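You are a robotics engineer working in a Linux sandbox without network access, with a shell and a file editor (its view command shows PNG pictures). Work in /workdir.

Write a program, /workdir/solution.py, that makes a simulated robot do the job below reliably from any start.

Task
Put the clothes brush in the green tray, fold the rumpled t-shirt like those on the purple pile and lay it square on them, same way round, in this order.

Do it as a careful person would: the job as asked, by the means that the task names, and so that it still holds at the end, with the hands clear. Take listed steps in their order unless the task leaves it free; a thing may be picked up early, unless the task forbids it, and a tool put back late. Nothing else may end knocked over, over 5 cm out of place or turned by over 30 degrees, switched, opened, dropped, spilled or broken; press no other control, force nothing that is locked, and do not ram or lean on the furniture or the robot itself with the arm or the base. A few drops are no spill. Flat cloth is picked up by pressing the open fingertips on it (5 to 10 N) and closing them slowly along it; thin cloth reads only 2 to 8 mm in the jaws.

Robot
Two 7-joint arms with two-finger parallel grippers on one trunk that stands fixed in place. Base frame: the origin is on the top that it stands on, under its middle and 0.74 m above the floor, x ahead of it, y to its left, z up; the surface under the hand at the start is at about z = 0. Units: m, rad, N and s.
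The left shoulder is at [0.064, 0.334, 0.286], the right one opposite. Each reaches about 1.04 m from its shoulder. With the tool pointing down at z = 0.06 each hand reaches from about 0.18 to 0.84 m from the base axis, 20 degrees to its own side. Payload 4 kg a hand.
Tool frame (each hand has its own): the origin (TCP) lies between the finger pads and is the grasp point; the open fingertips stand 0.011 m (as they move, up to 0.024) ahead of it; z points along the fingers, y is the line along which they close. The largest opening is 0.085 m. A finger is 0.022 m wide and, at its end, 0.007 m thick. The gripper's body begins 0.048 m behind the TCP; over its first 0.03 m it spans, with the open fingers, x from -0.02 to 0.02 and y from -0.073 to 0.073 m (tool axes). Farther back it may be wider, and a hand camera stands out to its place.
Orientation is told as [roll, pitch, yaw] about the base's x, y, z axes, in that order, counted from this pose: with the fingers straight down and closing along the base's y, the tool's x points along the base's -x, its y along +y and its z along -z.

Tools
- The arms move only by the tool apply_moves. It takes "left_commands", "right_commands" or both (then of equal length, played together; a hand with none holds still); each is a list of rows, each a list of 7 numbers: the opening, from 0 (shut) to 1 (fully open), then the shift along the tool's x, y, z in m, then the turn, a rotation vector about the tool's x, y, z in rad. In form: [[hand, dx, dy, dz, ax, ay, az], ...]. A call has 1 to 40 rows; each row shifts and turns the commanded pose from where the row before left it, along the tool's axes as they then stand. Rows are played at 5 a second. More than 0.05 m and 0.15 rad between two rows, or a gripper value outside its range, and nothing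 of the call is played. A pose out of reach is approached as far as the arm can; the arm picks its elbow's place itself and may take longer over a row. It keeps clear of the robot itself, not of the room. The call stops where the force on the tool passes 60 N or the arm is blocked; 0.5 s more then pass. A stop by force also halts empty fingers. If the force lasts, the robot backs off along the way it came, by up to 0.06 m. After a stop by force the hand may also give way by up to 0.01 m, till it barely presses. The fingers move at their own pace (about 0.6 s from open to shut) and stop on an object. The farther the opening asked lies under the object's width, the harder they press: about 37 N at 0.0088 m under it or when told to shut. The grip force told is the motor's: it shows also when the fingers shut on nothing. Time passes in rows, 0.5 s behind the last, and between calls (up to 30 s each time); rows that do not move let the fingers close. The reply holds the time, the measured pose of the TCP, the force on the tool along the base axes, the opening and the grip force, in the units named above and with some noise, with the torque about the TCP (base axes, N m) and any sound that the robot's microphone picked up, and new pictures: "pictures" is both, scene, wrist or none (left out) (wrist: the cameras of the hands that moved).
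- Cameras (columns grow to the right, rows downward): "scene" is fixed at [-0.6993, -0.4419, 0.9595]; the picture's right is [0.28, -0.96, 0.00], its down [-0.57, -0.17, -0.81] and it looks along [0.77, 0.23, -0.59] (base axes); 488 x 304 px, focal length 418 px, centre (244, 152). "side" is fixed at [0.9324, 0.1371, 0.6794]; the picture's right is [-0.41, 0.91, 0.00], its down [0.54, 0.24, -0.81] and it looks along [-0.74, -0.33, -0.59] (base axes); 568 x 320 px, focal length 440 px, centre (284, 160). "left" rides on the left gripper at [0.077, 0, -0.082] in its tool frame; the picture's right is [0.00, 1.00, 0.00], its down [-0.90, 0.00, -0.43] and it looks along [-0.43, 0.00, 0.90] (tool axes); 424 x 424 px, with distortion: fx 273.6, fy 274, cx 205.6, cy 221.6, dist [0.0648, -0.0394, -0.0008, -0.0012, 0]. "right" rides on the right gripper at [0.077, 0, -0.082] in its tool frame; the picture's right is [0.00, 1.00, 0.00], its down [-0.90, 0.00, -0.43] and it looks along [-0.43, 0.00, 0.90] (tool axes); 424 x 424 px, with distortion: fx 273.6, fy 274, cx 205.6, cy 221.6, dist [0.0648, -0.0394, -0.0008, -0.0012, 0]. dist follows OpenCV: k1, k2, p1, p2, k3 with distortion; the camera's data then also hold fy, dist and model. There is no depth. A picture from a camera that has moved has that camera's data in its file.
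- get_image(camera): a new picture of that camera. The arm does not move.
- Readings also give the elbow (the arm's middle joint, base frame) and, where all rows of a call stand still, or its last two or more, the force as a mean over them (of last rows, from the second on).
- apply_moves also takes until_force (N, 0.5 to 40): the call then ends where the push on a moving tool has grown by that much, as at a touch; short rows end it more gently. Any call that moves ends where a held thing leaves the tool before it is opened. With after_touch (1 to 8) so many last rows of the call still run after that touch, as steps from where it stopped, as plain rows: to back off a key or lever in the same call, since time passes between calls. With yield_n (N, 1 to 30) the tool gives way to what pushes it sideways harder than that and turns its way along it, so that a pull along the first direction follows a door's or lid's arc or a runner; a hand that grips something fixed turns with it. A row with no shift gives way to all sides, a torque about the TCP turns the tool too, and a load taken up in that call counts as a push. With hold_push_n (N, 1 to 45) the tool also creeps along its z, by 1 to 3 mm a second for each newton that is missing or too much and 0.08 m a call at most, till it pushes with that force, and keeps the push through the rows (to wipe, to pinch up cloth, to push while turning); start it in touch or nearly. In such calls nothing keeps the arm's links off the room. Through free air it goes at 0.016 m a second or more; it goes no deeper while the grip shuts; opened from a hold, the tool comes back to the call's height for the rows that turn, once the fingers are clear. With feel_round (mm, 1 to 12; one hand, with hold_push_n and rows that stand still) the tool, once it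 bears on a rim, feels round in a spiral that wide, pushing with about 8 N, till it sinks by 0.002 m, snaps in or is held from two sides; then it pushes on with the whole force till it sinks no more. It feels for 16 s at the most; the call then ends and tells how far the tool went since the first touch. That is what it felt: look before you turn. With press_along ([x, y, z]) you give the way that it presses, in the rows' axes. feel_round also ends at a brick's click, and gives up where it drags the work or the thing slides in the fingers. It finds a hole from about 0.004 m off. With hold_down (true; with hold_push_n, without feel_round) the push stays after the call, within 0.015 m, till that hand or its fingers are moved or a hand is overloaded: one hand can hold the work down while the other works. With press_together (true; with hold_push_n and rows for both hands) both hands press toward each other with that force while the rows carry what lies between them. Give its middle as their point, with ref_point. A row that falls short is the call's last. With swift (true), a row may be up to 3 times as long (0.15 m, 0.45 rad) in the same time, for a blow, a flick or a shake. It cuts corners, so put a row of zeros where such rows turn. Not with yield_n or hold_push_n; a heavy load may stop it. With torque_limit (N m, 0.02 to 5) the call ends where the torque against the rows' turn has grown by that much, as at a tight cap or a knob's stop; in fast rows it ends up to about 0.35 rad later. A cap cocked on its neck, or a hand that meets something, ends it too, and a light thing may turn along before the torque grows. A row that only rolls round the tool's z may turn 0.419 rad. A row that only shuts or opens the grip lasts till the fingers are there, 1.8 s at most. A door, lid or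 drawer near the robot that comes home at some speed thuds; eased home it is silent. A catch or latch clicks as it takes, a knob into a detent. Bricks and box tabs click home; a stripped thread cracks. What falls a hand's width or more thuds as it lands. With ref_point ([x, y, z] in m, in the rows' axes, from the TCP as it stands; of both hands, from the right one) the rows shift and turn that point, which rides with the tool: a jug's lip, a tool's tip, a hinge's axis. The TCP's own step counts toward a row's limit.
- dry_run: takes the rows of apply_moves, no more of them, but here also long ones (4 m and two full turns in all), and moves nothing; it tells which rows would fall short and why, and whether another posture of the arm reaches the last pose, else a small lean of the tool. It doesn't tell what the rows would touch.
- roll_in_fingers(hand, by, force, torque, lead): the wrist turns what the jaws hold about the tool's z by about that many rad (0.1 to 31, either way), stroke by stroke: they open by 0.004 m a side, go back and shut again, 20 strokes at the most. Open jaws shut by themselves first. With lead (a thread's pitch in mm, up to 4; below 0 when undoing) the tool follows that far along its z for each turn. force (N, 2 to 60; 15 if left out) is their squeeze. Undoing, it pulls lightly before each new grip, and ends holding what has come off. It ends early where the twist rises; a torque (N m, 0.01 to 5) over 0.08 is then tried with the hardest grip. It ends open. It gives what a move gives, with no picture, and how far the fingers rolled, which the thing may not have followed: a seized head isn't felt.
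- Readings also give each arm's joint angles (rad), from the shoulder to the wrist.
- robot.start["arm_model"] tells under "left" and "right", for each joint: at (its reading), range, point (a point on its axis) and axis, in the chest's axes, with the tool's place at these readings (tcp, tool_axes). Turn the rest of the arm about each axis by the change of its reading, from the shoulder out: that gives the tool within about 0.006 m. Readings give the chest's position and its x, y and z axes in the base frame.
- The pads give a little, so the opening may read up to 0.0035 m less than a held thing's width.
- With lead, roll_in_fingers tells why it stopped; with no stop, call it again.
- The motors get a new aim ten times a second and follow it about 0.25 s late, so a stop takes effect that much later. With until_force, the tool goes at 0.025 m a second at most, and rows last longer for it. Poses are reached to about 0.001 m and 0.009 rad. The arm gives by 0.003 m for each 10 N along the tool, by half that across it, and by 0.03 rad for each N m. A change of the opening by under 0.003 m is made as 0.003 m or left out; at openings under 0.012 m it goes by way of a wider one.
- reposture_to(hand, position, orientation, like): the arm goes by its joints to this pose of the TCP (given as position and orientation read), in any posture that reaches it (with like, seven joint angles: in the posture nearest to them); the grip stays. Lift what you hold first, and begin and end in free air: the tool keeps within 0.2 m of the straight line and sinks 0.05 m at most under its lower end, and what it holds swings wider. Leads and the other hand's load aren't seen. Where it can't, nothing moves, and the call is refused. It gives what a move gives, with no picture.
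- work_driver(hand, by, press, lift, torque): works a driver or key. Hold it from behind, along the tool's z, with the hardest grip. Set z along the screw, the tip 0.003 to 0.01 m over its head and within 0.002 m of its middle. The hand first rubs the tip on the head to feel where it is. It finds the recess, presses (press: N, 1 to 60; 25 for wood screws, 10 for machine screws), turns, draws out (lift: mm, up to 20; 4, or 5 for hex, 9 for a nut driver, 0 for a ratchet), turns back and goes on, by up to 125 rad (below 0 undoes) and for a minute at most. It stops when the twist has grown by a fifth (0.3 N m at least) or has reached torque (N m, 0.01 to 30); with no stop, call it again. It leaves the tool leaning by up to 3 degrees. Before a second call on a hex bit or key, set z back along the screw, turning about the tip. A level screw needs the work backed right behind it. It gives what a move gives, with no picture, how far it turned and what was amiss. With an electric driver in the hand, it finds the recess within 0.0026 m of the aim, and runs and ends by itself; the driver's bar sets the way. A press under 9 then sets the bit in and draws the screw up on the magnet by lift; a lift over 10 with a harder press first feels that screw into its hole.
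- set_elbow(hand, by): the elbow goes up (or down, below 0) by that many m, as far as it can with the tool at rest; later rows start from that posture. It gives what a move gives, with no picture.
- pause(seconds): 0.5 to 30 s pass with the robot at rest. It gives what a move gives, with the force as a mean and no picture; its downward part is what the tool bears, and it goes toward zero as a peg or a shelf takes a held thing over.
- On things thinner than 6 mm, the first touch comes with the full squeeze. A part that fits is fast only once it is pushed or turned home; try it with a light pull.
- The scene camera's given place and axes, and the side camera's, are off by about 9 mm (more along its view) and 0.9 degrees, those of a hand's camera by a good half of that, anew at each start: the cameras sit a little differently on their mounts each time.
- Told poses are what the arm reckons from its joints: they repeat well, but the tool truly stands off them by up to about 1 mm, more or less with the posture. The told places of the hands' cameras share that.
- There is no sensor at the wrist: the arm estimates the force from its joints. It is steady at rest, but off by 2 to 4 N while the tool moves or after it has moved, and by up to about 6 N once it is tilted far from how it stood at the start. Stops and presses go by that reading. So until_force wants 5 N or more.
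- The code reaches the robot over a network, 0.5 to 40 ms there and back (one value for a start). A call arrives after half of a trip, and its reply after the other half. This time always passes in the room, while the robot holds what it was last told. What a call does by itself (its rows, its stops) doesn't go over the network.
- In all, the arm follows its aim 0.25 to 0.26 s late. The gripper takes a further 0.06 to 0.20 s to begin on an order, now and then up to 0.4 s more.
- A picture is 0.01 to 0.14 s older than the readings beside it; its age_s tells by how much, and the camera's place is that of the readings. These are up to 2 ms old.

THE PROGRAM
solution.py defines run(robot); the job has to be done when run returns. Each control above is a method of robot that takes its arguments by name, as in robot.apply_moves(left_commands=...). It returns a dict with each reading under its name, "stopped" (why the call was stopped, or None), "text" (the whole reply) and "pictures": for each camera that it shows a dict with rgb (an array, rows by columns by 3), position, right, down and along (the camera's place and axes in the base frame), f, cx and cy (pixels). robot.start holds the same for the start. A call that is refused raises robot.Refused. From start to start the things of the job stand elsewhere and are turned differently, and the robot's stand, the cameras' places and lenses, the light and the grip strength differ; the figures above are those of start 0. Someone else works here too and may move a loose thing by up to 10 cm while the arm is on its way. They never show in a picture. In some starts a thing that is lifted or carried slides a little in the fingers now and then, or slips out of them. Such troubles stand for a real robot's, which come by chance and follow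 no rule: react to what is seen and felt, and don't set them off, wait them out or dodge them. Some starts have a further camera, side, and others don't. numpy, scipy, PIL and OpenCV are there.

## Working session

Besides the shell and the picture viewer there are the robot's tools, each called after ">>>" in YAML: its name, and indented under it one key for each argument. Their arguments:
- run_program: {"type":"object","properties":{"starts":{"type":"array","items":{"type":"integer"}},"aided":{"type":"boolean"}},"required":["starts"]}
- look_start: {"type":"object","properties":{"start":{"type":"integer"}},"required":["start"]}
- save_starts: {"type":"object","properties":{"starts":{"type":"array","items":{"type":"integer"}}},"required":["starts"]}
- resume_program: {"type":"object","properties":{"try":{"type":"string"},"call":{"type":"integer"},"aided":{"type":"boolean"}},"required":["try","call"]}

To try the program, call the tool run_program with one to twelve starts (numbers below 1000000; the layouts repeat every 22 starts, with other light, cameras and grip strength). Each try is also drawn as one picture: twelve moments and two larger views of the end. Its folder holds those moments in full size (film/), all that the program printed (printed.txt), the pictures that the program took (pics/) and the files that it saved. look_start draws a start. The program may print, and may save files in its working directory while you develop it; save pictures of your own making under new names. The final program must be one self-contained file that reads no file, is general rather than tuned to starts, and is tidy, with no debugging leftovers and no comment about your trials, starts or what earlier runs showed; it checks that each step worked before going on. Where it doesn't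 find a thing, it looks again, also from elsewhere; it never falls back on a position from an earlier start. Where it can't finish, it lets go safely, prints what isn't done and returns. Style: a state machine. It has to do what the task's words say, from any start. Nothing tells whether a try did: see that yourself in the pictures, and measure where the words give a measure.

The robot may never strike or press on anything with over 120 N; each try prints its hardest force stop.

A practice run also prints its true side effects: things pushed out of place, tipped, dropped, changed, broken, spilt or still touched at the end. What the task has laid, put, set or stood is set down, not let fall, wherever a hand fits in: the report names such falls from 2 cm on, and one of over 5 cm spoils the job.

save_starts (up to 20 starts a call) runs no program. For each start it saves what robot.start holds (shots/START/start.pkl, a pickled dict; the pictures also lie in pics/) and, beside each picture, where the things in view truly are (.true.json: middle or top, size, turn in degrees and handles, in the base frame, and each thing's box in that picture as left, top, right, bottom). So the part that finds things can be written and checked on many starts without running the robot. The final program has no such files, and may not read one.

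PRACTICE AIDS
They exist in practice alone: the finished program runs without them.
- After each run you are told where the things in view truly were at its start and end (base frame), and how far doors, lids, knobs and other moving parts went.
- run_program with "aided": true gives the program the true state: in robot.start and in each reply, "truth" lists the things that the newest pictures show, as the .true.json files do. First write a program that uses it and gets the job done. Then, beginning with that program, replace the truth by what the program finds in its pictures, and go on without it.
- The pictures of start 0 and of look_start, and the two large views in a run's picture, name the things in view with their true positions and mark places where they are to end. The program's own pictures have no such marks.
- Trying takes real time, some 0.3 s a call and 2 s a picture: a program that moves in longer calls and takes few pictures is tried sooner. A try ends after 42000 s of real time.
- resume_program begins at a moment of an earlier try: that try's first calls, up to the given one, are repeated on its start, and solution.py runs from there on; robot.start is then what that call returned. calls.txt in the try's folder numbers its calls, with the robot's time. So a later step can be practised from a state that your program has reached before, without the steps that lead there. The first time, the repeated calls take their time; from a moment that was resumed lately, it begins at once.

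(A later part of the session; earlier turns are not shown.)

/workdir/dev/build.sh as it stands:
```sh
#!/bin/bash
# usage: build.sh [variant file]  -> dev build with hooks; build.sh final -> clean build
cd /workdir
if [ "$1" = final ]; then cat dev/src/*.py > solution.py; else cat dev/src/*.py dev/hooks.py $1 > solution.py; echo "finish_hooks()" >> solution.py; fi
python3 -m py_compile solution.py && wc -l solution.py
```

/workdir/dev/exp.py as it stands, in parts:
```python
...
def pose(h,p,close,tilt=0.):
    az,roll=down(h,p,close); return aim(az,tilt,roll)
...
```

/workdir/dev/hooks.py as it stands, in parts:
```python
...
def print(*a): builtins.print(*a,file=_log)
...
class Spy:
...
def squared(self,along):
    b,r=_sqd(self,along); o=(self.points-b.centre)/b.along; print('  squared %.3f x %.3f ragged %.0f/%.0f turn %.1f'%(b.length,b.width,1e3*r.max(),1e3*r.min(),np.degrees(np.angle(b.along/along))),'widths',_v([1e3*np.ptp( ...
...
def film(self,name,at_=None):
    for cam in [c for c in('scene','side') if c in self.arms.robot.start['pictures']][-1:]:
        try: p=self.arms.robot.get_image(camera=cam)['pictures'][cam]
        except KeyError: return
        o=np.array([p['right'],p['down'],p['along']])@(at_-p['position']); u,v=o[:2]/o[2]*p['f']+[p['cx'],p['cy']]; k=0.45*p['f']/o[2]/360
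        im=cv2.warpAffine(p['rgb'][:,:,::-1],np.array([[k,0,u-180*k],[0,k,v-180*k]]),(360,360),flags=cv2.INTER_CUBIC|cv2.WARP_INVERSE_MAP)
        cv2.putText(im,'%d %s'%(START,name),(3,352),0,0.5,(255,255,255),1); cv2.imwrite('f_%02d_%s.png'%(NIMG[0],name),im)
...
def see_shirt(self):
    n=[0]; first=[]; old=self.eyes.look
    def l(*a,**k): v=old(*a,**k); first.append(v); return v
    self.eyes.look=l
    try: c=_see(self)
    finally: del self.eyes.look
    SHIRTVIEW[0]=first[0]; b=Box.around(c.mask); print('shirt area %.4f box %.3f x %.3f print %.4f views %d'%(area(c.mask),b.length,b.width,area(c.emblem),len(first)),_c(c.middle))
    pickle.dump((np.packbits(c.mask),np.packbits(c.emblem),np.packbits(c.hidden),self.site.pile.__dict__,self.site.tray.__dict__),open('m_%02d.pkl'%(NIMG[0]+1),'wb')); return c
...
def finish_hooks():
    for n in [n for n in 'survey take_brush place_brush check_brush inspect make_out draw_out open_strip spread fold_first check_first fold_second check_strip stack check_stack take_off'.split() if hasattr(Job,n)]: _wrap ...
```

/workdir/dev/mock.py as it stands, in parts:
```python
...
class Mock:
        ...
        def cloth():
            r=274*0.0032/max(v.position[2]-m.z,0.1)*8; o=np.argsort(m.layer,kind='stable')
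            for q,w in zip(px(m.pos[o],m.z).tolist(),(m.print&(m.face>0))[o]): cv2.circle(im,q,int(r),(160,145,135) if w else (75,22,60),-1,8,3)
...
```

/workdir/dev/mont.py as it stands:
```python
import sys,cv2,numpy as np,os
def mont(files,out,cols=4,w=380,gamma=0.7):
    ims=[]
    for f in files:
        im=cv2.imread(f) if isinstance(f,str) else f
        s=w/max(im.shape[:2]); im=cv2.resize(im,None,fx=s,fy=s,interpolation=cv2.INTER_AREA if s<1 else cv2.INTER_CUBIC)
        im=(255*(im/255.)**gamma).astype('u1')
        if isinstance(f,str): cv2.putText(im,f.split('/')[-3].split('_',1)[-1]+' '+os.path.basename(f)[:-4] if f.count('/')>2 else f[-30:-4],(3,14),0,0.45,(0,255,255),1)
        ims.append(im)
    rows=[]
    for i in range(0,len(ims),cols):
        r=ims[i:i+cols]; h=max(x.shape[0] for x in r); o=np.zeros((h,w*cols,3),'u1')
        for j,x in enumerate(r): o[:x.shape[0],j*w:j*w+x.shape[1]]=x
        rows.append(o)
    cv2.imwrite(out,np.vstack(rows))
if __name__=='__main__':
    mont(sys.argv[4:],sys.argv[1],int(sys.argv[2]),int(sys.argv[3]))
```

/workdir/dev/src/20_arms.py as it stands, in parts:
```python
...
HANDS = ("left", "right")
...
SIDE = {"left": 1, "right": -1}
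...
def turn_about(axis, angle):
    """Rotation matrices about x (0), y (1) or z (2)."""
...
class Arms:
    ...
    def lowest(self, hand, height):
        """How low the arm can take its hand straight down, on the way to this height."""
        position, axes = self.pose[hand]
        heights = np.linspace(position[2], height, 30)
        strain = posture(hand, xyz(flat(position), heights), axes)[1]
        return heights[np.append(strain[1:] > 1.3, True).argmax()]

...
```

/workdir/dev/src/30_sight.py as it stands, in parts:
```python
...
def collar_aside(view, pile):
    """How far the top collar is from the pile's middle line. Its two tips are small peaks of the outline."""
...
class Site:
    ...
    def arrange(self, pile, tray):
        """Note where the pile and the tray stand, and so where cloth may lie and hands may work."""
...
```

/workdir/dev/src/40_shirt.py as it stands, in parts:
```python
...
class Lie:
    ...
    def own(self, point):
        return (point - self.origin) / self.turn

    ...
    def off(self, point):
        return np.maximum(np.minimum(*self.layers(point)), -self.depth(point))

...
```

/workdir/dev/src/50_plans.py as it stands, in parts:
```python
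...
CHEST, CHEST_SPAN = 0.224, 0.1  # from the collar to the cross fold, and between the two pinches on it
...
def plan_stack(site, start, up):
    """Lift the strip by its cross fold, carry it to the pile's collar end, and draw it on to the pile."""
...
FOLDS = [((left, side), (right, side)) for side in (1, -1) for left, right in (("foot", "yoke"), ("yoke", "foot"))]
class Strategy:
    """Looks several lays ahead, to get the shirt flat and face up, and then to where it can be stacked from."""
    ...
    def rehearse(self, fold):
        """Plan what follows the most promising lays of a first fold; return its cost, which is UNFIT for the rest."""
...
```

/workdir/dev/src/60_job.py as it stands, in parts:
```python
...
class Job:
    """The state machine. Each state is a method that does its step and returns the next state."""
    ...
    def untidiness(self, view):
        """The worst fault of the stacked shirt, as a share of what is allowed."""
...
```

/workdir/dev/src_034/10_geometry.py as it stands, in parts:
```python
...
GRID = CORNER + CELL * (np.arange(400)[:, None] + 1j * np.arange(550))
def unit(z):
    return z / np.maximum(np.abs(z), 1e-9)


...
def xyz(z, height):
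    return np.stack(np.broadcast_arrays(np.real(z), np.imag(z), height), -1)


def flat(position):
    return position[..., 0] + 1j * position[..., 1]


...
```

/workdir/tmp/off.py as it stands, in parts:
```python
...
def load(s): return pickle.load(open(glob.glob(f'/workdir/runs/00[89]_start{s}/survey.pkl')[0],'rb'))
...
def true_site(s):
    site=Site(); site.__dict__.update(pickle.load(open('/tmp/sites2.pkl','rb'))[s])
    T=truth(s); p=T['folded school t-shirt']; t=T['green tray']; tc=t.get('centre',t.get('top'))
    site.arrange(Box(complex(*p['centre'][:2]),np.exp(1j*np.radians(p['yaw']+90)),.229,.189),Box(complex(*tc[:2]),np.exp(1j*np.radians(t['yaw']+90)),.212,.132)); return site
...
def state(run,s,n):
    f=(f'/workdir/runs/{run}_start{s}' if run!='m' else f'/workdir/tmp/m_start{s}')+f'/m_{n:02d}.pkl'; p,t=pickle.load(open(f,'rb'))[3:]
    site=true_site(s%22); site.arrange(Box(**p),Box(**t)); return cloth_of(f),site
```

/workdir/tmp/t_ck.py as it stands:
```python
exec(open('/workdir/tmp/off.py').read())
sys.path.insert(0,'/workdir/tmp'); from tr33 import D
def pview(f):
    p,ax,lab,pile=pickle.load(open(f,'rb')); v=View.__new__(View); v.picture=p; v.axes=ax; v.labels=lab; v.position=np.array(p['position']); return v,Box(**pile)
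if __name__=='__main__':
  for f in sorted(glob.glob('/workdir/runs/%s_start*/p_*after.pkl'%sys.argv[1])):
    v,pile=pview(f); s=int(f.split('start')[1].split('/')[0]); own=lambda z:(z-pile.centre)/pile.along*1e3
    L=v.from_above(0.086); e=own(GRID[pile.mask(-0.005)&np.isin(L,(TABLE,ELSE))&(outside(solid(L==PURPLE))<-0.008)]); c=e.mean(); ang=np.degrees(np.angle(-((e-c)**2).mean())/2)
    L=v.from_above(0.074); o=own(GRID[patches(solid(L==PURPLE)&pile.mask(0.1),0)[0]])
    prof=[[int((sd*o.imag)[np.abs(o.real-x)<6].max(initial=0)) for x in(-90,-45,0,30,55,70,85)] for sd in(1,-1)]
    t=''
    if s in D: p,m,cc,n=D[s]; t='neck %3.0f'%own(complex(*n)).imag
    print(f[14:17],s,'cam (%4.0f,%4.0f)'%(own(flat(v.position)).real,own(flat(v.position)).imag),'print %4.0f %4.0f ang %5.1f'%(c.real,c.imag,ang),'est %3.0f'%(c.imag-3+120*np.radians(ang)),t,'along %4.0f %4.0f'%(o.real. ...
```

```bash
cd /workdir; grep -n " 411\.\| 410\.\| 41[2-9]\." runs/034_start209/calls.txt | head; grep -A32 "== stack" runs/034_start209/log.txt | cut -c1-220; sed -i 's/stack check_stack take_off/stack pat_down check_stack take_off/' dev/hooks.py
cat > dev/v19.py <<'E'
exec(open('/workdir/tmp/variant.py').read())
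def tr(job,tag):
    pile=job.site.pile
    for t in TRUTH[0]:
        if t['name']=='small t-shirt':
            f=lambda q:'(%.0f,%.0f,%.0f)'%(1e3*((complex(*q[:2])-pile.centre)/pile.along).real,1e3*((complex(*q[:2])-pile.centre)/pile.along).imag,1e3*q[2])
            for out in (print,builtins.print): out('  TRUTH',tag,'top',t.get('top_z'),'mid',f(t['centre']),'neck',f(t['neck']),'own',*map(f,t['own_corners']),'corners',*map(f,t['corners']))
TRUTH=[[]]
def get_image(s,**k): r=s.r.get_image(**k); TRUTH[0]=r.get('truth') or TRUTH[0]; return r
Spy.get_image=get_image
def inspect(self):
    if self.pinches: return None
    c=self.see_shirt(); self.strip=c.squared(unit(GRID[c.emblem].mean()-c.middle))[0]; return self.stack
Job.inspect=inspect
_i3=Job.__init__
def __init__(self,robot): _i3(self,robot); self.to_do=self.to_do[1:]
Job.__init__=__init__
_carry=Job.carry
def carry(self,paths,step):
    first={h:(p[:4],a[:4]) for h,(p,a) in paths.items()}; _carry(self,first,step); film(self,'hang',self.arms.pose['left'][0]-[0,0,0.12])
    _carry(self,{h:(p[3:],a[3:]) for h,(p,a) in paths.items()},step)
if FILM: Job.carry=carry
_cs2=Job.check_stack
def check_stack(self):
    _cs2(self); builtins.print('fault %.2f'%self.untidiness(LAST[-1])); tr(self,'patted'); return None
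Job.check_stack=check_stack
E
echo "CHEST_SPAN=0.076; FILM=False" > tmp/variant.py; dev/build.sh dev/v19.py
```

```text
167:167 411.1 s apply_moves
168:168 411.1 s get_image
169:169 414.6 s reposture_to
170:170 417.9 s reposture_to
== stack t 411.1
   t414.6 r3 repost r [0.222 -0.582 0.460] dq 0.02 
   t417.9 r2 repost l [0.377 0.323 0.430] dq 0.01 
   t421.2 r2 repost l [0.224 0.044 0.399] dq 0.05 
   t422.5 +1.3 r1 n1 l [0.225 0.044 0.399] F[1 0 -1] w84.8 dq[0.1 -0.0 -0.0]  
  pile (0.250,-0.107) -151 tray (0.721,-0.530)
  plan left (0.516,-0.283) -> (0.286,-0.023) lean 0.52 max 0.77 end 0.77 cost 2.84
  plan right (0.615,-0.297) -> (0.355,-0.105) lean 0.00 max 0.40 end 0.20 cost 2.84
picture 7 stack 2.8
   t426.7 r3 repost r [0.611 -0.324 0.131] dq 0.03 
   t432.2 r4 repost l [0.460 -0.251 0.135] dq 0.04 
   t433.3 +1.1 r1 n1 l [0.460 -0.251 0.134] F[1 -1 0] w52.0 dq[0.0 -0.0 0.0] r [0.611 -0.324 0.131] F[-0 1 1] w52.0 dq[-0.0 0.0 -0.0]  
   t435.4 +2.1 r1 n4 l [0.510 -0.282 0.055] F[-1 -2 1] w52.0 dq[0.0 -0.1 0.1] r [0.615 -0.298 0.052] F[0 2 1] w52.0 dq[0.1 -0.1 0.1]  
   t436.6 +1.2 r13 n3 l [0.511 -0.282 0.027] F[0 -1 4] w52.0 dq[0.0 -0.0 0.0] r [0.615 -0.297 0.025] F[-2 1 5] w52.4 dq[0.1 -0.1 0.1]  
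   t444.8 +8.2 r169 n5 l [0.511 -0.283 0.030] F[2 -0 3] w6.8 dq[0.0 -0.0 0.1] r [0.617 -0.296 0.028] F[1 2 6] w6.0 dq[0.1 -0.1 0.1]  
   t452.9 +8.1 r191 n37 l [0.286 -0.024 0.107] F[-0 -1 1] w6.4 dq[0.1 -0.1 -0.0] r [0.356 -0.106 0.105] F[0 0 1] w5.2 dq[0.0 -0.1 0.0]  
   t454.0 +1.1 r27 n1 l [0.286 -0.024 0.107] F[0 0 0] w24.4 dq[0.1 -0.1 -0.0] r [0.355 -0.106 0.105] F[1 2 0] w24.0 dq[0.0 -0.1 0.0]  
   t455.5 +1.5 r29 n1 l [0.286 -0.024 0.110] F[-0 0 -0] w24.4 dq[0.1 -0.1 -0.0] r [0.355 -0.105 0.109] F[1 0 -0] w24.4 dq[0.0 -0.1 0.0]  
   t456.8 +1.3 r23 n4 l [0.230 0.008 0.222] F[3 -1 0] w24.4 dq[0.2 -0.2 0.0] r [0.350 -0.108 0.219] F[-0 1 0] w24.0 dq[0.0 -0.1 0.0]  
== check_stack t 456.8
   t462.5 r4 repost r [0.222 -0.582 0.460] dq 0.01 
   t468.7 r4 repost l [0.225 0.044 0.399] dq 0.05 
   t470.0 +1.3 r1 n1 l [0.225 0.043 0.399] F[2 -1 0] w85.2 dq[0.1 -0.0 -0.0]  
  stack along -115 113 across -113 84 print (0.010,-0.010)
  verdict []
  TRUTH stacked top 0.108 open 0.27 mid (-8,-3,78) neck (106,-31,64) own (78,21,68) (75,-46,71) (38,5,78) (30,36,97) corners (-113,-70,86) (95,-110,68) (98,75,77) (-98,80,83) {}
  TRUTH pile [0.249, -0.108, 0.052] 119.0
  TRUTH pile [0.241, -0.1, 0.031] 120.0
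  TRUTH pile [0.24, -0.109, 0.01] 117.0
  pat plan 0.5
   t475.5 r4 repost l [0.229 -0.118 0.200] dq 0.00 
   t476.4 +0.9 r1 n1 l [0.229 -0.118 0.200] F[2 1 1] w70.4 dq[0.0 0.0 -0.0]  
   t477.3 +0.9 r3 n2 l [0.217 -0.126 0.131] F[2 -0 1] w70.4 dq[0.0 -0.0 0.0]  
2252 solution.py
```

```bash
cd /workdir; sed -n 30,40p tmp/off.py; cat > tmp/t_span.py <<'E'
exec(open('/workdir/tmp/off.py').read())
Strategy.confirm=lambda self:None
for s in map(int,sys.argv[1:]):
    site=true_site(s); site=site[0] if isinstance(site,tuple) else site; out=[]
    for CHEST_SPAN in (0.1,0.08,0.066):
        st=Strategy.__new__(Strategy); st.site,st.lays=site,{}
        rest={f:st.rehearse(f) for f in FOLDS}
        out.append('%.3f: %5.1f n%2d'%(CHEST_SPAN,min(st.lowest(f,rest[f]) for f in FOLDS),sum((rest[f]<20).sum() for f in FOLDS)))
    print(s,*out,sep='   ',flush=True)
E
(python3 tmp/t_span.py 0 1 2 3 4 5 6 7 8 9 10 > tmp/a.txt 2>&1 &  python3 tmp/t_span.py 11 12 13 14 15 16 17 18 19 20 21 > tmp/b.txt 2>&1; wait); cat tmp/a.txt tmp/b.txt
```

```text
    site=Site(); site.__dict__.update(pickle.load(open('/tmp/sites2.pkl','rb'))[s])
    T=truth(s); p=T['folded school t-shirt']; t=T['green tray']; tc=t.get('centre',t.get('top'))
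    site.arrange(Box(complex(*p['centre'][:2]),np.exp(1j*np.radians(p['yaw']+90)),.229,.189),Box(complex(*tc[:2]),np.exp(1j*np.radians(t['yaw']+90)),.212,.132)); return site
def cloth_of(f):
    m,e,h,p,t=pickle.load(open(f,'rb')); u=lambda b:np.unpackbits(b)[:GRID.size].reshape(GRID.shape).astype(bool)
    return Cloth(u(m),u(e),u(h))
def state(run,s,n):
    f=(f'/workdir/runs/{run}_start{s}' if run!='m' else f'/workdir/tmp/m_start{s}')+f'/m_{n:02d}.pkl'; p,t=pickle.load(open(f,'rb'))[3:]
    site=true_site(s%22); site.arrange(Box(**p),Box(**t)); return cloth_of(f),site
Still running in the background as job /tmp/bash_jobs.1000/db1871746c50 (pid 4681).
```

>>> resume_program:
  try: "034_start209"
  call: 168
  aided: true

```text
start 209: the program ran to its end; ended at 555 s after 70 calls; force stops 0; side effects: none; picture: runs/035_start209/film.png
truly, at the start (base frame, m): clothes brush middle [0.249, -0.117, 0.079], turned 130.0 degrees; green tray top [0.722, -0.532, 0.004], turned 146.0 degrees; small t-shirt middle [0.494, -0.289, 0.026], its own corners (two of the hem, then the upper outer ends) [[0.477, -0.297, 0.001], [0.542, -0.314, 0.001], [0.583, -0.323, 0.005], [0.395, -0.284, 0.001]], the middle of its top edge [0.576, -0.37, 0.001], 24% lying open; folded school t-shirt middle [0.249, -0.107, 0.052], turned 119.0 degrees; folded school t-shirt middle [0.241, -0.1, 0.031], turned 120.0 degrees; folded school t-shirt middle [0.24, -0.109, 0.01], turned 117.0 degrees; green tray middle [0.722, -0.532, 0.013], turned 146.0 degrees; laundry tray middle [0.665, -0.891, 0.03], turned -135.0 degrees
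truly, at the end (base frame, m): clothes brush middle [0.719, -0.533, 0.021], turned -32.0 degrees; green tray top [0.722, -0.532, 0.004], turned 146.0 degrees; small t-shirt middle [0.259, -0.1, 0.076], its own corners (two of the hem, then the upper outer ends) [[0.188, -0.167, 0.068], [0.167, -0.11, 0.067], [0.216, -0.12, 0.067], [0.252, -0.149, 0.088]], the middle of its top edge [0.145, -0.135, 0.064], 26% lying open
fault 1.22
  TRUTH patted top 0.1 mid (-10,-2,76) neck (107,-28,64) own (85,21,68) (75,-38,67) (37,-6,67) (20,37,88) corners (-120,-69,77) (96,-107,72) (100,69,72) (-102,75,75)
```

```bash
cd /workdir; cat tmp/a.txt tmp/b.txt; grep -A14 "== stack" runs/035_start209/log.txt | cut -c1-200; ls runs/035_start209; python3 dev/mont.py tmp/m.png 4 400 runs/035_start209/d_01.png runs/034_start209/p_08_after.png runs/035_start209/p_01_after.png runs/035_start209/f_01_after.png
```

```text
0   0.100:   1.9 n19   0.080:   2.2 n19   0.066:   2.3 n20
1   0.100:   2.8 n17   0.080:   3.4 n22   0.066:   3.8 n23
2   0.100:   1.9 n16   0.080:   2.0 n14   0.066:   2.2 n14
3   0.100:  40.0 n 0   0.080:  40.0 n 0   0.066:  40.0 n 0
4   0.100:   2.8 n18   0.080:   3.2 n16   0.066:   3.7 n16
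5   0.100:   3.3 n23   0.080:   3.9 n16   0.066:   4.3 n17
6   0.100:   3.4 n11   0.080:   3.6 n11   0.066:   3.7 n 9
7   0.100:   2.6 n14   0.080:   2.6 n16   0.066:   2.8 n15
8   0.100:   3.7 n15   0.080:   3.7 n12   0.066:   4.4 n13
9   0.100:   3.1 n32   0.080:   3.9 n23   0.066:   4.1 n21
10   0.100:   3.9 n19   0.080:   4.2 n21   0.066:   4.6 n25
11   0.100:   2.8 n 9   0.080:   2.2 n 8   0.066:   2.4 n 9
12   0.100:   3.3 n 8   0.080:   4.5 n11   0.066:   4.8 n14
13   0.100:   1.6 n13   0.080:   1.7 n13   0.066:   1.7 n13
14   0.100:   2.7 n17   0.080:   2.5 n15   0.066:   2.7 n13
15   0.100:   2.2 n29   0.080:   2.5 n23   0.066:   2.7 n24
16   0.100:   1.8 n30   0.080:   2.0 n30   0.066:   2.5 n31
17   0.100:   2.7 n21   0.080:   3.2 n21   0.066:   3.5 n21
18   0.100:   1.6 n18   0.080:   2.0 n18   0.066:   2.1 n16
19   0.100:   2.9 n18   0.080:   3.0 n21   0.066:   3.3 n29
20   0.100:   3.0 n28   0.080:   3.1 n22   0.066:   3.6 n21
21   0.100:   3.1 n23   0.080:   3.8 n22   0.066:   4.1 n18
== stack t 473.1
   t476.6 r2 repost r [0.222 -0.582 0.460] dq 0.02 
   t479.9 r2 repost l [0.377 0.323 0.430] dq 0.01 
   t483.1 r2 repost l [0.224 0.043 0.399] dq 0.05 
   t483.8 +0.7 r0 n1 l [0.225 0.044 0.399] F[3 1 -1] w84.8 dq[0.1 -0.0 -0.0]  
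  pile (0.251,-0.107) -151 tray (0.721,-0.530)
  plan left (0.527,-0.285) -> (0.293,-0.034) lean 0.52 max 0.77 end 0.77 cost 2.78
  plan right (0.602,-0.296) -> (0.351,-0.096) lean 0.13 max 0.42 end 0.24 cost 2.78
picture 1 stack 2.8
   t488.1 r3 repost r [0.613 -0.325 0.133] dq 0.01 
   t493.7 r4 repost l [0.471 -0.252 0.134] dq 0.05 
   t494.8 +1.1 r1 n1 l [0.471 -0.252 0.134] F[1 0 1] w52.0 dq[0.0 -0.0 0.0] r [0.613 -0.325 0.133] F[1 1 1] w52.0 dq[-0.0 0.0 -0.0]  
   t496.2 +1.4 r1 n4 l [0.522 -0.284 0.055] F[0 0 1] w52.0 dq[0.0 -0.1 0.1] r [0.603 -0.297 0.053] F[1 2 0] w52.4 dq[0.0 -0.1 0.1]  
   t497.3 +1.1 r7 n3 l [0.521 -0.284 0.026] F[3 1 5] w52.0 dq[0.0 -0.0 0.1] r [0.603 -0.296 0.025] F[0 1 5] w52.4 dq[0.0 -0.1 0.1]  
   t505.2 +7.9 r128 n5 l [0.522 -0.285 0.029] F[1 1 4] w6.8 dq[0.0 -0.0 0.1] r [0.604 -0.295 0.029] F[0 1 7] w6.0 dq[0.0 -0.1 0.1]  
calls.txt
d_01.png
film
film.png
log.txt
m_01.pkl
p_00_before.pkl
p_00_before.png
p_01_after.pkl
p_01_after.png
pics
printed.txt
solution.py[ WARN:0@0.028] global loadsave.cpp:275 findDecoder imread_('runs/035_start209/f_01_after.png'): can't open/read file: check file path/integrity
Traceback (most recent call last):
  File "/workdir/dev/mont.py", line 17, in <module>
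    mont(sys.argv[4:],sys.argv[1],int(sys.argv[2]),int(sys.argv[3]))
    ~~~~^^^^^^^^^^^^^^^^^^^^^^^^^^^^^^^^^^^^^^^^^^^^^^^^^^^^^^^^^^^^
  File "/workdir/dev/mont.py", line 6, in mont
    s=w/max(im.shape[:2]); im=cv2.resize(im,None,fx=s,fy=s,interpolation=cv2.INTER_AREA if s<1 else cv2.INTER_CUBIC)
            ^^^^^^^^
AttributeError: 'NoneType' object has no attribute 'shape'
```

View /workdir/tmp/m.png

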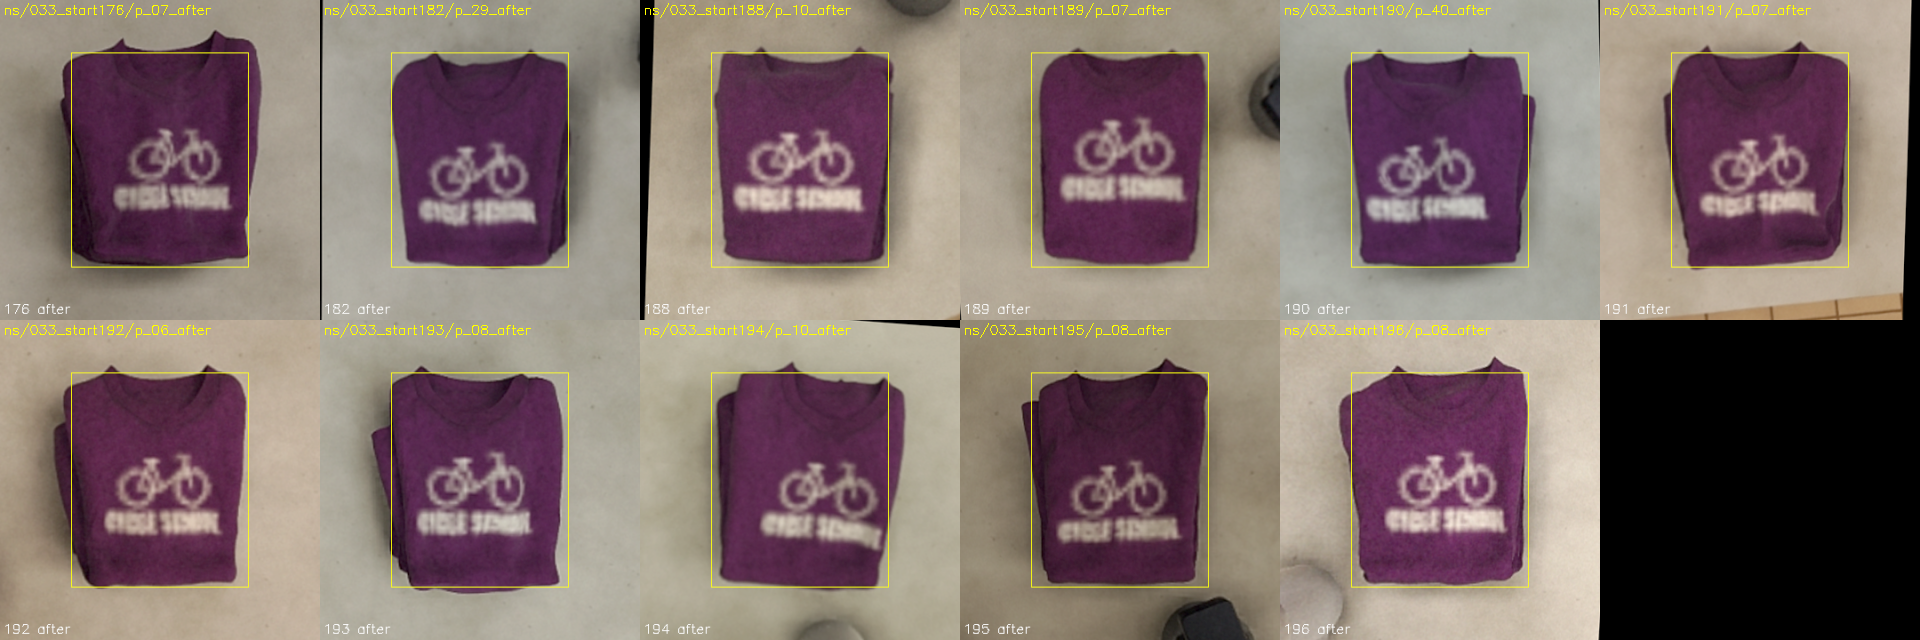

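```bash
cd /workdir; python3 dev/mont.py tmp/m.png 3 460 runs/035_start209/d_01.png runs/034_start209/p_08_after.png runs/035_start209/p_01_after.png
for d in runs/03[234]_start*; do [ -f $d/log.txt ] || continue; python3 - $d <<'E'
import sys,re
L=open(sys.argv[1]+'/log.txt').read().split('== stack')
if len(L)>1 and 'stack along' in L[-1]:
    p=re.findall(r'plan (\w+) .*lean (\S+) max (\S+) end (\S+)',L[-1])[:2]; print(sys.argv[1][5:],p,re.findall(r'stack along.*',L[-1])[0])
E
done
```

```text
032_start155 [('left', '0.26', '0.65', '0.65'), ('right', '0.39', '0.44', '0.44')] stack along -123 113 across -92 104 print (0.003,0.000)
032_start156 [('left', '0.52', '0.77', '0.64'), ('right', '0.26', '0.33', '0.26')] stack along -107 125 across -98 92 print (0.017,0.001)
032_start158 [('left', '0.13', '0.42', '0.42'), ('right', '0.78', '1.05', '0.78')] stack along -116 118 across -108 96 print (0.009,-0.007)
032_start161 [('left', '0.26', '0.83', '0.47'), ('right', '0.13', '0.42', '0.24')] stack along -112 120 across -115 84 print (0.012,-0.014)
032_start162 [('left', '0.00', '0.20', '0.20'), ('right', '0.65', '0.98', '0.68')] stack along -112 121 across -106 91 print (0.010,0.004)
032_start163 [('left', '0.00', '0.40', '0.20'), ('right', '0.78', '1.05', '0.86')] stack along -103 118 across -95 96 print (0.021,-0.015)
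032_start164 [('left', '0.65', '0.98', '0.98'), ('right', '0.00', '0.00', '0.00')] stack along -127 110 across -82 117 print (-0.003,0.001)
032_start165 [('left', '0.52', '0.77', '0.77'), ('right', '0.00', '0.80', '0.20')] stack along -126 112 across -118 84 print (0.016,-0.009)
032_start175 [('left', '0.00', '0.20', '0.20'), ('right', '0.65', '0.98', '0.75')] stack along -109 126 across -102 86 print (0.014,0.007)
033_start176 [('left', '0.52', '0.92', '0.55'), ('right', '0.26', '0.26', '0.26')] stack along -113 128 across -105 105 print (0.018,-0.016)
033_start182 [('left', '0.39', '0.55', '0.55'), ('right', '0.13', '0.13', '0.13')] stack along -113 111 across -94 91 print (0.006,-0.002)
033_start188 [('left', '0.52', '0.77', '0.64'), ('right', '0.26', '0.33', '0.26')] stack along -111 114 across -97 88 print (0.013,-0.002)
033_start189 [('left', '0.52', '0.64', '0.55'), ('right', '0.26', '0.33', '0.33')] stack along -110 114 across -90 85 print (0.023,-0.006)
033_start190 [('left', '0.00', '0.40', '0.40'), ('right', '0.65', '0.85', '0.65')] stack along -113 109 across -100 99 print (0.002,0.010)
033_start191 [('left', '0.00', '0.20', '0.20'), ('right', '0.78', '0.94', '0.78')] stack along -114 119 across -94 100 print (0.014,-0.001)
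033_start192 [('left', '0.65', '0.85', '0.75'), ('right', '0.13', '0.13', '0.13')] stack along -112 116 across -90 114 print (0.013,-0.005)
033_start193 [('left', '0.39', '0.44', '0.44'), ('right', '0.39', '0.70', '0.70')] stack along -121 115 across -87 116 print (0.013,0.003)
033_start194 [('left', '0.13', '0.81', '0.13'), ('right', '0.65', '0.75', '0.75')] stack along -115 118 across -108 86 print (0.008,-0.025)
033_start195 [('left', '0.13', '0.61', '0.24'), ('right', '0.13', '0.42', '0.42')] stack along -110 123 across -91 104 print (0.006,-0.002)
033_start196 [('left', '0.52', '0.77', '0.64'), ('right', '0.26', '0.26', '0.26')] stack along -112 123 across -94 104 print (0.017,-0.009)
034_start199 [('left', '0.26', '0.65', '0.65'), ('right', '0.39', '0.44', '0.44')] stack along -113 122 across -92 95 print (0.014,-0.016)
034_start202 [('left', '0.00', '0.20', '0.20'), ('right', '0.78', '1.05', '0.78')] stack along -111 112 across -97 106 print (0.011,-0.014)
034_start203 [('left', '0.26', '0.26', '0.26'), ('right', '0.52', '0.92', '0.55')] stack along -109 116 across -82 87 print (0.016,0.007)
034_start206 [('left', '0.13', '0.24', '0.24'), ('right', '0.65', '0.98', '0.68')] stack along -110 122 across -108 99 print (0.011,-0.012)
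034_start207 [('left', '0.13', '0.24', '0.24'), ('right', '0.52', '0.77', '0.55')] stack along -113 116 across -95 118 print (0.006,0.005)
034_start208 [('left', '0.65', '0.98', '0.98'), ('right', '0.00', '0.00', '0.00')] stack along -120 109 across -94 105 print (-0.001,-0.006)
034_start209 [('left', '0.52', '0.77', '0.77'), ('right', '0.00', '0.40', '0.20')] stack along -115 113 across -113 84 print (0.010,-0.010)
034_start211 [('left', '0.52', '0.64', '0.55'), ('right', '0.26', '0.33', '0.33')] stack along -111 117 across -99 92 print (0.023,0.000)
034_start213 [('left', '0.00', '0.20', '0.20'), ('right', '0.78', '1.05', '0.78')] stack along -114 116 across -109 88 print (0.008,-0.019)
034_start219 [('left', '0.13', '0.24', '0.24'), ('right', '0.65', '0.98', '0.65')] stack along -113 118 across -97 100 print (0.011,0.005)
```

View /workdir/tmp/m.png

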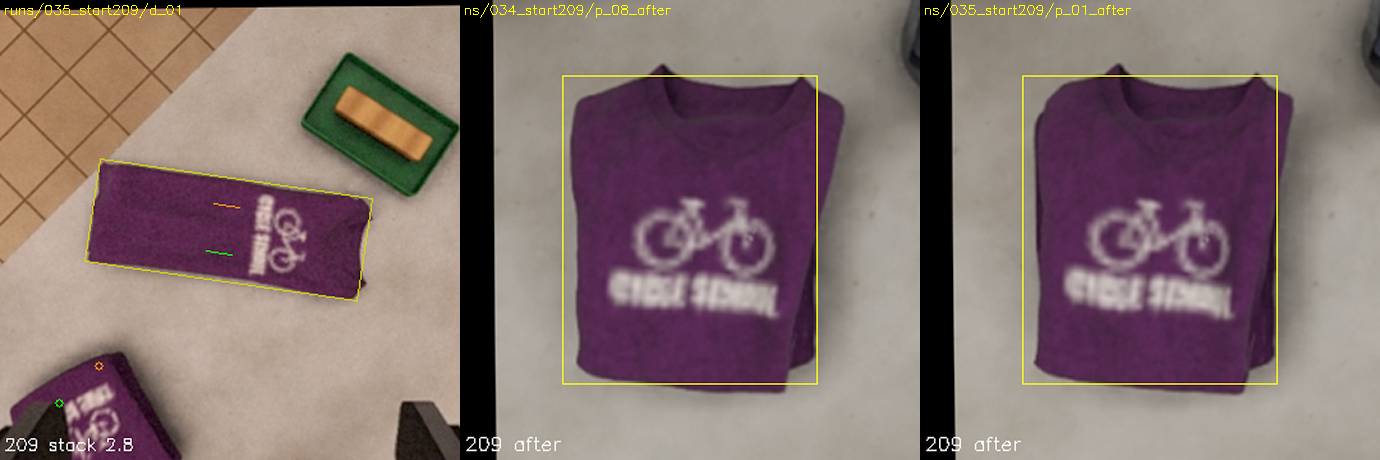

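```bash
cd /workdir; cat > tmp/t_skew.py <<'E'
import sys,re; sys.path.insert(0,'/workdir/tmp')
exec(open('/workdir/tmp/t_ck.py').read().split("if __name__")[0])
rows=[]
for d in sorted(glob.glob('/workdir/runs/03[2-9]_start*')):
    fs=sorted(glob.glob(d+'/p_*after.pkl'))
    if not fs: continue
    run,s=d[14:17],int(d.split('start')[1]); f=fs[0] if run=='034' else fs[-1]; n=int(re.findall(r'p_(\d+)_',f)[0])
    v,pile=pview(f); cloth,site=state(run,s,n); site.arrange(pile,site.tray); own=lambda z:(z-pile.centre)/pile.along*1e3
    strip=cloth.squared(unit(GRID[cloth.emblem].mean()-cloth.middle))[0]
    HINGE=0 if run=='032' else 0.017; CHEST_SPAN=0.076 if run=='035' else 0.1
    plan=plan_stack(site,strip.centre+strip.along*(strip.length/2-CHEST),strip.along)
    if not plan.paths: print(run,s,'no plan'); continue
    L=open(d+'/log.txt').read().split('== stack')[-1]; logged={h:(float(a),float(e)) for h,a,m,e in re.findall(r'plan (\w+) .*lean (\S+) max (\S+) end (\S+)',L)[:2]}
    H=sorted(HANDS,key=lambda h:-own(flat(plan.paths[h][0][-3])).imag)  # plus side first
    t=''; feat=[]
    for h in H:
        P,A=plan.paths[h]; z=A[:,:,2]; zz=flat(z)/pile.along; pitch=np.arctan2(zz.real,-z[:,2]); splay=np.arcsin(zz.imag[-3])
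        ok=abs(np.arccos(-A[-3][2,2])-logged[h][1])<0.03 and abs(np.arccos(-A[1][2,2])-logged[h][0])<0.03
        t+=' %s%s sp%5.2f pitch %s'%(h[0],' ' if ok else '?',splay,' '.join('%4.1f'%p for p in pitch[[-10,-8,-6,-4,-3]])); feat+=[splay,pitch[-8],pitch[-3]]
    c=collar_aside(v,pile)*1e3; tr=re.findall(r'TRUTH (?:stacked|patted) top.*',L); fold=''
    hem=np.nan; df=np.nan
    if tr:
        q=[complex(int(a),int(b)) for a,b in re.findall(r'\((-?\d+),(-?\d+),',tr[0])]; c=q[1].imag; hem=(q[2]+q[3]).imag/2; k=sorted([p for p in q[6:] if p.real<0],key=lambda p:-p.imag); df=k[0].real-k[1].real; fold='fold %4.0f %4.0f'%(k[0].real,k[1].real)
    elif run=='033': c=own(complex(*D[s][3])).imag; hem=own(complex(*D[s][2][0][:2])/2+complex(*D[s][2][1][:2])/2).imag
    turn=np.angle(pile.along/strip.along)
    print(run,s,t,'turn %4.1f'%turn,'neck %4.0f hem %4.0f'%(c,hem),fold,flush=True); rows.append([int(run),s,HINGE]+feat+[turn,c,hem,df])
np.save('/workdir/tmp/skew.npy',rows)
E
python3 tmp/t_skew.py
```

```text
032 155  l  sp-0.26 pitch -0.4 -0.6 -0.6 -0.6 -0.6 r  sp 0.39 pitch  0.2  0.2  0.0 -0.2 -0.2 turn  0.7 neck   24 hem  nan 
032 156  l  sp-0.52 pitch  0.6  0.4  0.4  0.4  0.4 r  sp 0.26 pitch  0.2 -0.0 -0.0 -0.0 -0.0 turn -2.5 neck   -2 hem  nan 
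032 158  r  sp-0.78 pitch  0.8  0.6  0.2  0.0  0.0 l  sp-0.13 pitch  0.0 -0.2 -0.4 -0.4 -0.4 turn -1.8 neck    4 hem  nan 
032 161  r  sp-0.13 pitch  0.4  0.2  0.2  0.2  0.2 l  sp 0.26 pitch  0.2  0.0 -0.2 -0.4 -0.4 turn -0.4 neck  -40 hem  nan 
032 162  r  sp-0.65 pitch  0.8  0.6  0.4  0.2  0.2 l  sp 0.00 pitch -0.2 -0.2 -0.2 -0.2 -0.2 turn -1.3 neck  -18 hem  nan 
032 163  r  sp-0.78 pitch  0.8  0.6  0.4  0.4  0.4 l  sp-0.00 pitch  0.4  0.4  0.2  0.2  0.2 turn -1.6 neck   -6 hem  nan 
032 164  l  sp-0.65 pitch -0.6 -0.6 -0.6 -0.8 -0.8 r  sp 0.00 pitch  0.0  0.0  0.0  0.0  0.0 turn  0.6 neck    4 hem  nan 
032 165  r  sp 0.00 pitch  0.6  0.4  0.2  0.2  0.2 l  sp 0.52 pitch  0.2  0.0 -0.2 -0.6 -0.6 turn -0.7 neck  -36 hem  nan 
032 175  r  sp-0.65 pitch  0.8  0.8  0.4  0.4  0.4 l  sp 0.00 pitch -0.2 -0.2 -0.2 -0.2 -0.2 turn -1.3 neck   -8 hem  nan 
033 176  l  sp-0.52 pitch  0.8  0.6  0.2 -0.2 -0.2 r  sp 0.26 pitch -0.0 -0.0 -0.0 -0.0 -0.0 turn -1.7 neck   -4 hem    2 
033 182  r  sp-0.13 pitch -0.0 -0.0 -0.0 -0.0 -0.0 l  sp 0.39 pitch  0.0 -0.2 -0.2 -0.4 -0.4 turn -0.2 neck   -3 hem   -7 
033 188  r  sp-0.26 pitch  0.2  0.0  0.0  0.0  0.0 l  sp 0.52 pitch  0.6  0.6  0.4  0.4  0.4 turn -0.3 neck  -12 hem   10 
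033 189  r  sp-0.26 pitch  0.2  0.2  0.2  0.2  0.2 l  sp 0.52 pitch  0.4  0.4 -0.0 -0.2 -0.2 turn  1.6 neck   -9 hem   13 
033 190  r  sp-0.65 pitch  0.6  0.4  0.2  0.0  0.0 l  sp 0.00 pitch -0.2 -0.4 -0.4 -0.4 -0.4 turn -1.0 neck   15 hem   -8 
033 191  r  sp-0.78 pitch  0.6  0.4 -0.0 -0.0 -0.0 l  sp 0.00 pitch -0.2 -0.2 -0.2 -0.2 -0.2 turn  0.8 neck   10 hem   24 
033 192  l  sp-0.65 pitch  0.2 -0.2 -0.4 -0.4 -0.4 r  sp 0.13 pitch  0.0  0.0  0.0  0.0  0.0 turn -1.3 neck   -6 hem   21 
033 193  r  sp-0.39 pitch -0.4 -0.6 -0.6 -0.6 -0.6 l  sp 0.39 pitch  0.0 -0.2 -0.2 -0.2 -0.2 turn  0.8 neck    4 hem    7 
033 194  l  sp-0.13 pitch  0.8  0.6  0.4  0.0  0.0 r  sp 0.65 pitch -0.0 -0.2 -0.4 -0.4 -0.4 turn -1.5 neck  -42 hem   -8 
033 195  r  sp-0.13 pitch -0.2 -0.2 -0.4 -0.4 -0.4 l  sp 0.13 pitch  0.6  0.6  0.4  0.2  0.2 turn  1.4 neck   -1 hem   22 
033 196  l  sp-0.52 pitch  0.4 -0.0 -0.4 -0.4 -0.4 r  sp 0.26 pitch  0.0  0.0  0.0  0.0  0.0 turn -1.5 neck   -9 hem   14 
034 199  l  sp-0.26 pitch -0.4 -0.6 -0.6 -0.6 -0.6 r  sp 0.39 pitch  0.2  0.2  0.0 -0.2 -0.2 turn  1.1 neck   -5 hem   30 fold -105 -103
034 202  r  sp-0.78 pitch  0.8  0.6  0.2 -0.0 -0.0 l  sp-0.00 pitch -0.2 -0.2 -0.2 -0.2 -0.2 turn  0.5 neck   -3 hem    3 fold -105 -104
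034 203  r  sp-0.52 pitch  0.8  0.6  0.2  0.2  0.2 l  sp 0.26 pitch  0.0  0.0  0.0  0.0  0.0 turn  0.1 neck   12 hem    1 fold  -98  -93
034 206  r  sp-0.65 pitch  0.8  0.6  0.4  0.2  0.2 l  sp-0.13 pitch -0.0 -0.2 -0.2 -0.2 -0.2 turn  0.8 neck  -28 hem    6 fold -104 -103
034 207  r  sp-0.52 pitch  0.6  0.4  0.4  0.2  0.2 l  sp 0.13 pitch -0.2 -0.2 -0.2 -0.2 -0.2 turn -1.1 neck   11 hem    0 fold -102 -101
034 208  l  sp-0.65 pitch -0.6 -0.6 -0.6 -0.8 -0.8 r  sp 0.00 pitch  0.0  0.0  0.0  0.0  0.0 turn  0.8 neck   20 hem    4 fold -105  -98
034 209  r  sp-0.00 pitch  0.4  0.2  0.2  0.2  0.2 l  sp 0.52 pitch  0.2  0.0 -0.2 -0.6 -0.6 turn -0.9 neck  -31 hem  -12 fold  -98 -113
034 211  r  sp-0.26 pitch  0.2  0.2  0.2  0.2  0.2 l  sp 0.52 pitch  0.4  0.4 -0.0 -0.2 -0.2 turn  1.6 neck  -13 hem  -10 fold -102 -108
034 213  r  sp-0.78 pitch  0.8  0.4 -0.0 -0.0 -0.0 l  sp 0.00 pitch -0.2 -0.2 -0.2 -0.2 -0.2 turn -1.4 neck  -10 hem  -14 fold  -97 -100
034 219  r  sp-0.65 pitch  0.8  0.6  0.2 -0.0 -0.0 l  sp 0.13 pitch  0.2  0.2  0.2  0.2  0.2 turn  0.7 neck    7 hem   26 fold -105 -105
035 209  r  sp-0.13 pitch  0.4  0.2  0.2  0.2  0.2 l  sp 0.52 pitch  0.2  0.0 -0.2 -0.6 -0.6 turn -0.9 neck  -28 hem   -8 fold -102 -120
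```

```bash
cd /workdir; cat > tmp/t_skew2.py <<'E'
import numpy as np, itertools
r=np.load('/workdir/tmp/skew.npy')[:-1]; run,s,H,s1,e1,p1,s2,e2,p2,turn,neck,hem,df=r.T
F={'dEnd':p1-p2,'dEndNoH':(p1-p2)*(H==0),'dEarly':e1-e2,'splay':s1+s2,'turn':turn,'dNeg':np.minimum(p1,0)**2-np.minimum(p2,0)**2,'sxp':s1*p1+s2*p2,'dChange':(p1-e1)-(p2-e2)}
for name,y in(('neck',neck),('hem',hem),('fold',df)):
    ok=np.isfinite(y); print(name,ok.sum(),'mean %.1f std %.1f'%(y[ok].mean(),y[ok].std())); res=[]
    for n in(1,2):
        for ks in itertools.combinations(F,n):
            A=np.column_stack([F[k] for k in ks]+[np.ones(len(y))])[ok]; w=np.linalg.lstsq(A,y[ok],rcond=None)[0]; res.append((n,np.std(A@w-y[ok],ddof=n+1),ks,w.round(1)))
    for n in(1,2):
        for x in sorted([x for x in res if x[0]==n],key=lambda x:x[1])[:3]: print('  ',x)
E
python3 tmp/t_skew2.py
```

```text
neck 30 mean -5.8 std 16.5
   (1, np.float64(14.219558593380654), ('dNeg',), array([39.7, -7. ]))
   (1, np.float64(14.547405120632309), ('dEnd',), array([-18.9,  -4.1]))
   (1, np.float64(14.655500063488104), ('sxp',), array([39.7, -5.2]))
   (2, np.float64(13.311745207407636), ('dEnd', 'splay'), array([-16.9, -13.7,  -7.7]))
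   (2, np.float64(13.356693637053954), ('splay', 'dNeg'), array([-12.1,  33.9,  -9.8]))
   (2, np.float64(13.40251018560526), ('dEarly', 'splay'), array([-14.4, -23.2,  -9. ]))
hem 21 mean 6.0 std 13.1
   (1, np.float64(10.90079537404203), ('dEnd',), array([-18.8,   6.5]))
   (1, np.float64(12.081081710769421), ('dNeg',), array([30.4,  5. ]))
   (1, np.float64(12.291267425389576), ('dEarly',), array([-10.6,   7.6]))
   (2, np.float64(10.24298504861856), ('dEnd', 'turn'), array([-17.4,   3.8,   6.6]))
   (2, np.float64(10.637499787171743), ('dEnd', 'sxp'), array([-34.8, -39.9,   7.4]))
   (2, np.float64(11.109086236693551), ('dEnd', 'dNeg'), array([-24.1, -12.8,   7.1]))
fold 10 mean 0.7 std 5.9
   (1, np.float64(4.383725066030655), ('dNeg',), array([-17.4,   1.4]))
   (1, np.float64(4.584885787666953), ('dEnd',), array([ 9.6, -0.5]))
   (1, np.float64(4.722917448896607), ('sxp',), array([-19.7,   0.3]))
   (2, np.float64(2.6528611483601816), ('dEarly', 'dNeg'), array([ -7.8, -28.7,   3.7]))
   (2, np.float64(2.87626103839069), ('dNeg', 'dChange'), array([-16. ,   6.9,   2.2]))
   (2, np.float64(3.5518903590865567), ('splay', 'dNeg'), array([  5.9, -14.3,   3.2]))
```

```bash
cd /workdir; cat >> dev/v19.py <<'E'
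_ps=plan_stack
def plan_stack(site,start,up):
    plan=_ps(site,start,up)
    if plan.paths and TOE:
        line=unit(flat(plan.paths['left'][0]+0.02*plan.paths['left'][1][:,:,2]-plan.paths['right'][0]-0.02*plan.paths['right'][1][:,:,2]))
        for h,(P,A) in plan.paths.items():
            d=TOE*np.clip((np.arange(len(P))-1)/3,0,1); inward=np.angle(-SIDE[h]*line)
            R=turn_about(2,inward)@turn_about(1,-d)@turn_about(2,-inward); tip=P+0.016*A[:,:,2]; A[:]=R@A; P[:]=tip-0.016*A[:,:,2]+xyz(SIDE[h]*line*WIDEN/2*d/TOE,0)
    return plan
E
echo "CHEST_SPAN=0.1; FILM=False; HINGE=0.025; TOE=0.2; WIDEN=0.004" > tmp/variant.py; dev/build.sh dev/v19.py
```

```text
2261 solution.py
```

>>> resume_program:
  try: "034_start209"
  call: 168
  aided: true

```text
start 209: the program ran to its end; ended at 559 s after 70 calls; force stops 0; side effects: none; picture: runs/036_start209/film.png
truly, at the start (base frame, m): clothes brush middle [0.249, -0.117, 0.079], turned 130.0 degrees; green tray top [0.722, -0.532, 0.004], turned 146.0 degrees; small t-shirt middle [0.494, -0.289, 0.026], its own corners (two of the hem, then the upper outer ends) [[0.477, -0.297, 0.001], [0.542, -0.314, 0.001], [0.583, -0.323, 0.005], [0.395, -0.284, 0.001]], the middle of its top edge [0.576, -0.37, 0.001], 24% lying open; folded school t-shirt middle [0.249, -0.107, 0.052], turned 119.0 degrees; folded school t-shirt middle [0.241, -0.1, 0.031], turned 120.0 degrees; folded school t-shirt middle [0.24, -0.109, 0.01], turned 117.0 degrees; green tray middle [0.722, -0.532, 0.013], turned 146.0 degrees; laundry tray middle [0.665, -0.891, 0.03], turned -135.0 degrees
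truly, at the end (base frame, m): clothes brush middle [0.719, -0.533, 0.021], turned -32.0 degrees; green tray top [0.722, -0.532, 0.004], turned 146.0 degrees; small t-shirt middle [0.259, -0.105, 0.076], its own corners (two of the hem, then the upper outer ends) [[0.186, -0.162, 0.067], [0.173, -0.12, 0.068], [0.218, -0.119, 0.075], [0.254, -0.16, 0.087]], the middle of its top edge [0.146, -0.142, 0.064], 26% lying open
fault 0.78
  TRUTH patted top 0.1 mid (-8,1,76) neck (110,-18,64) own (83,18,67) (75,-25,68) (35,-5,75) (22,48,87) corners (-107,-75,66) (104,-99,71) (93,84,63) (-98,79,78)
```

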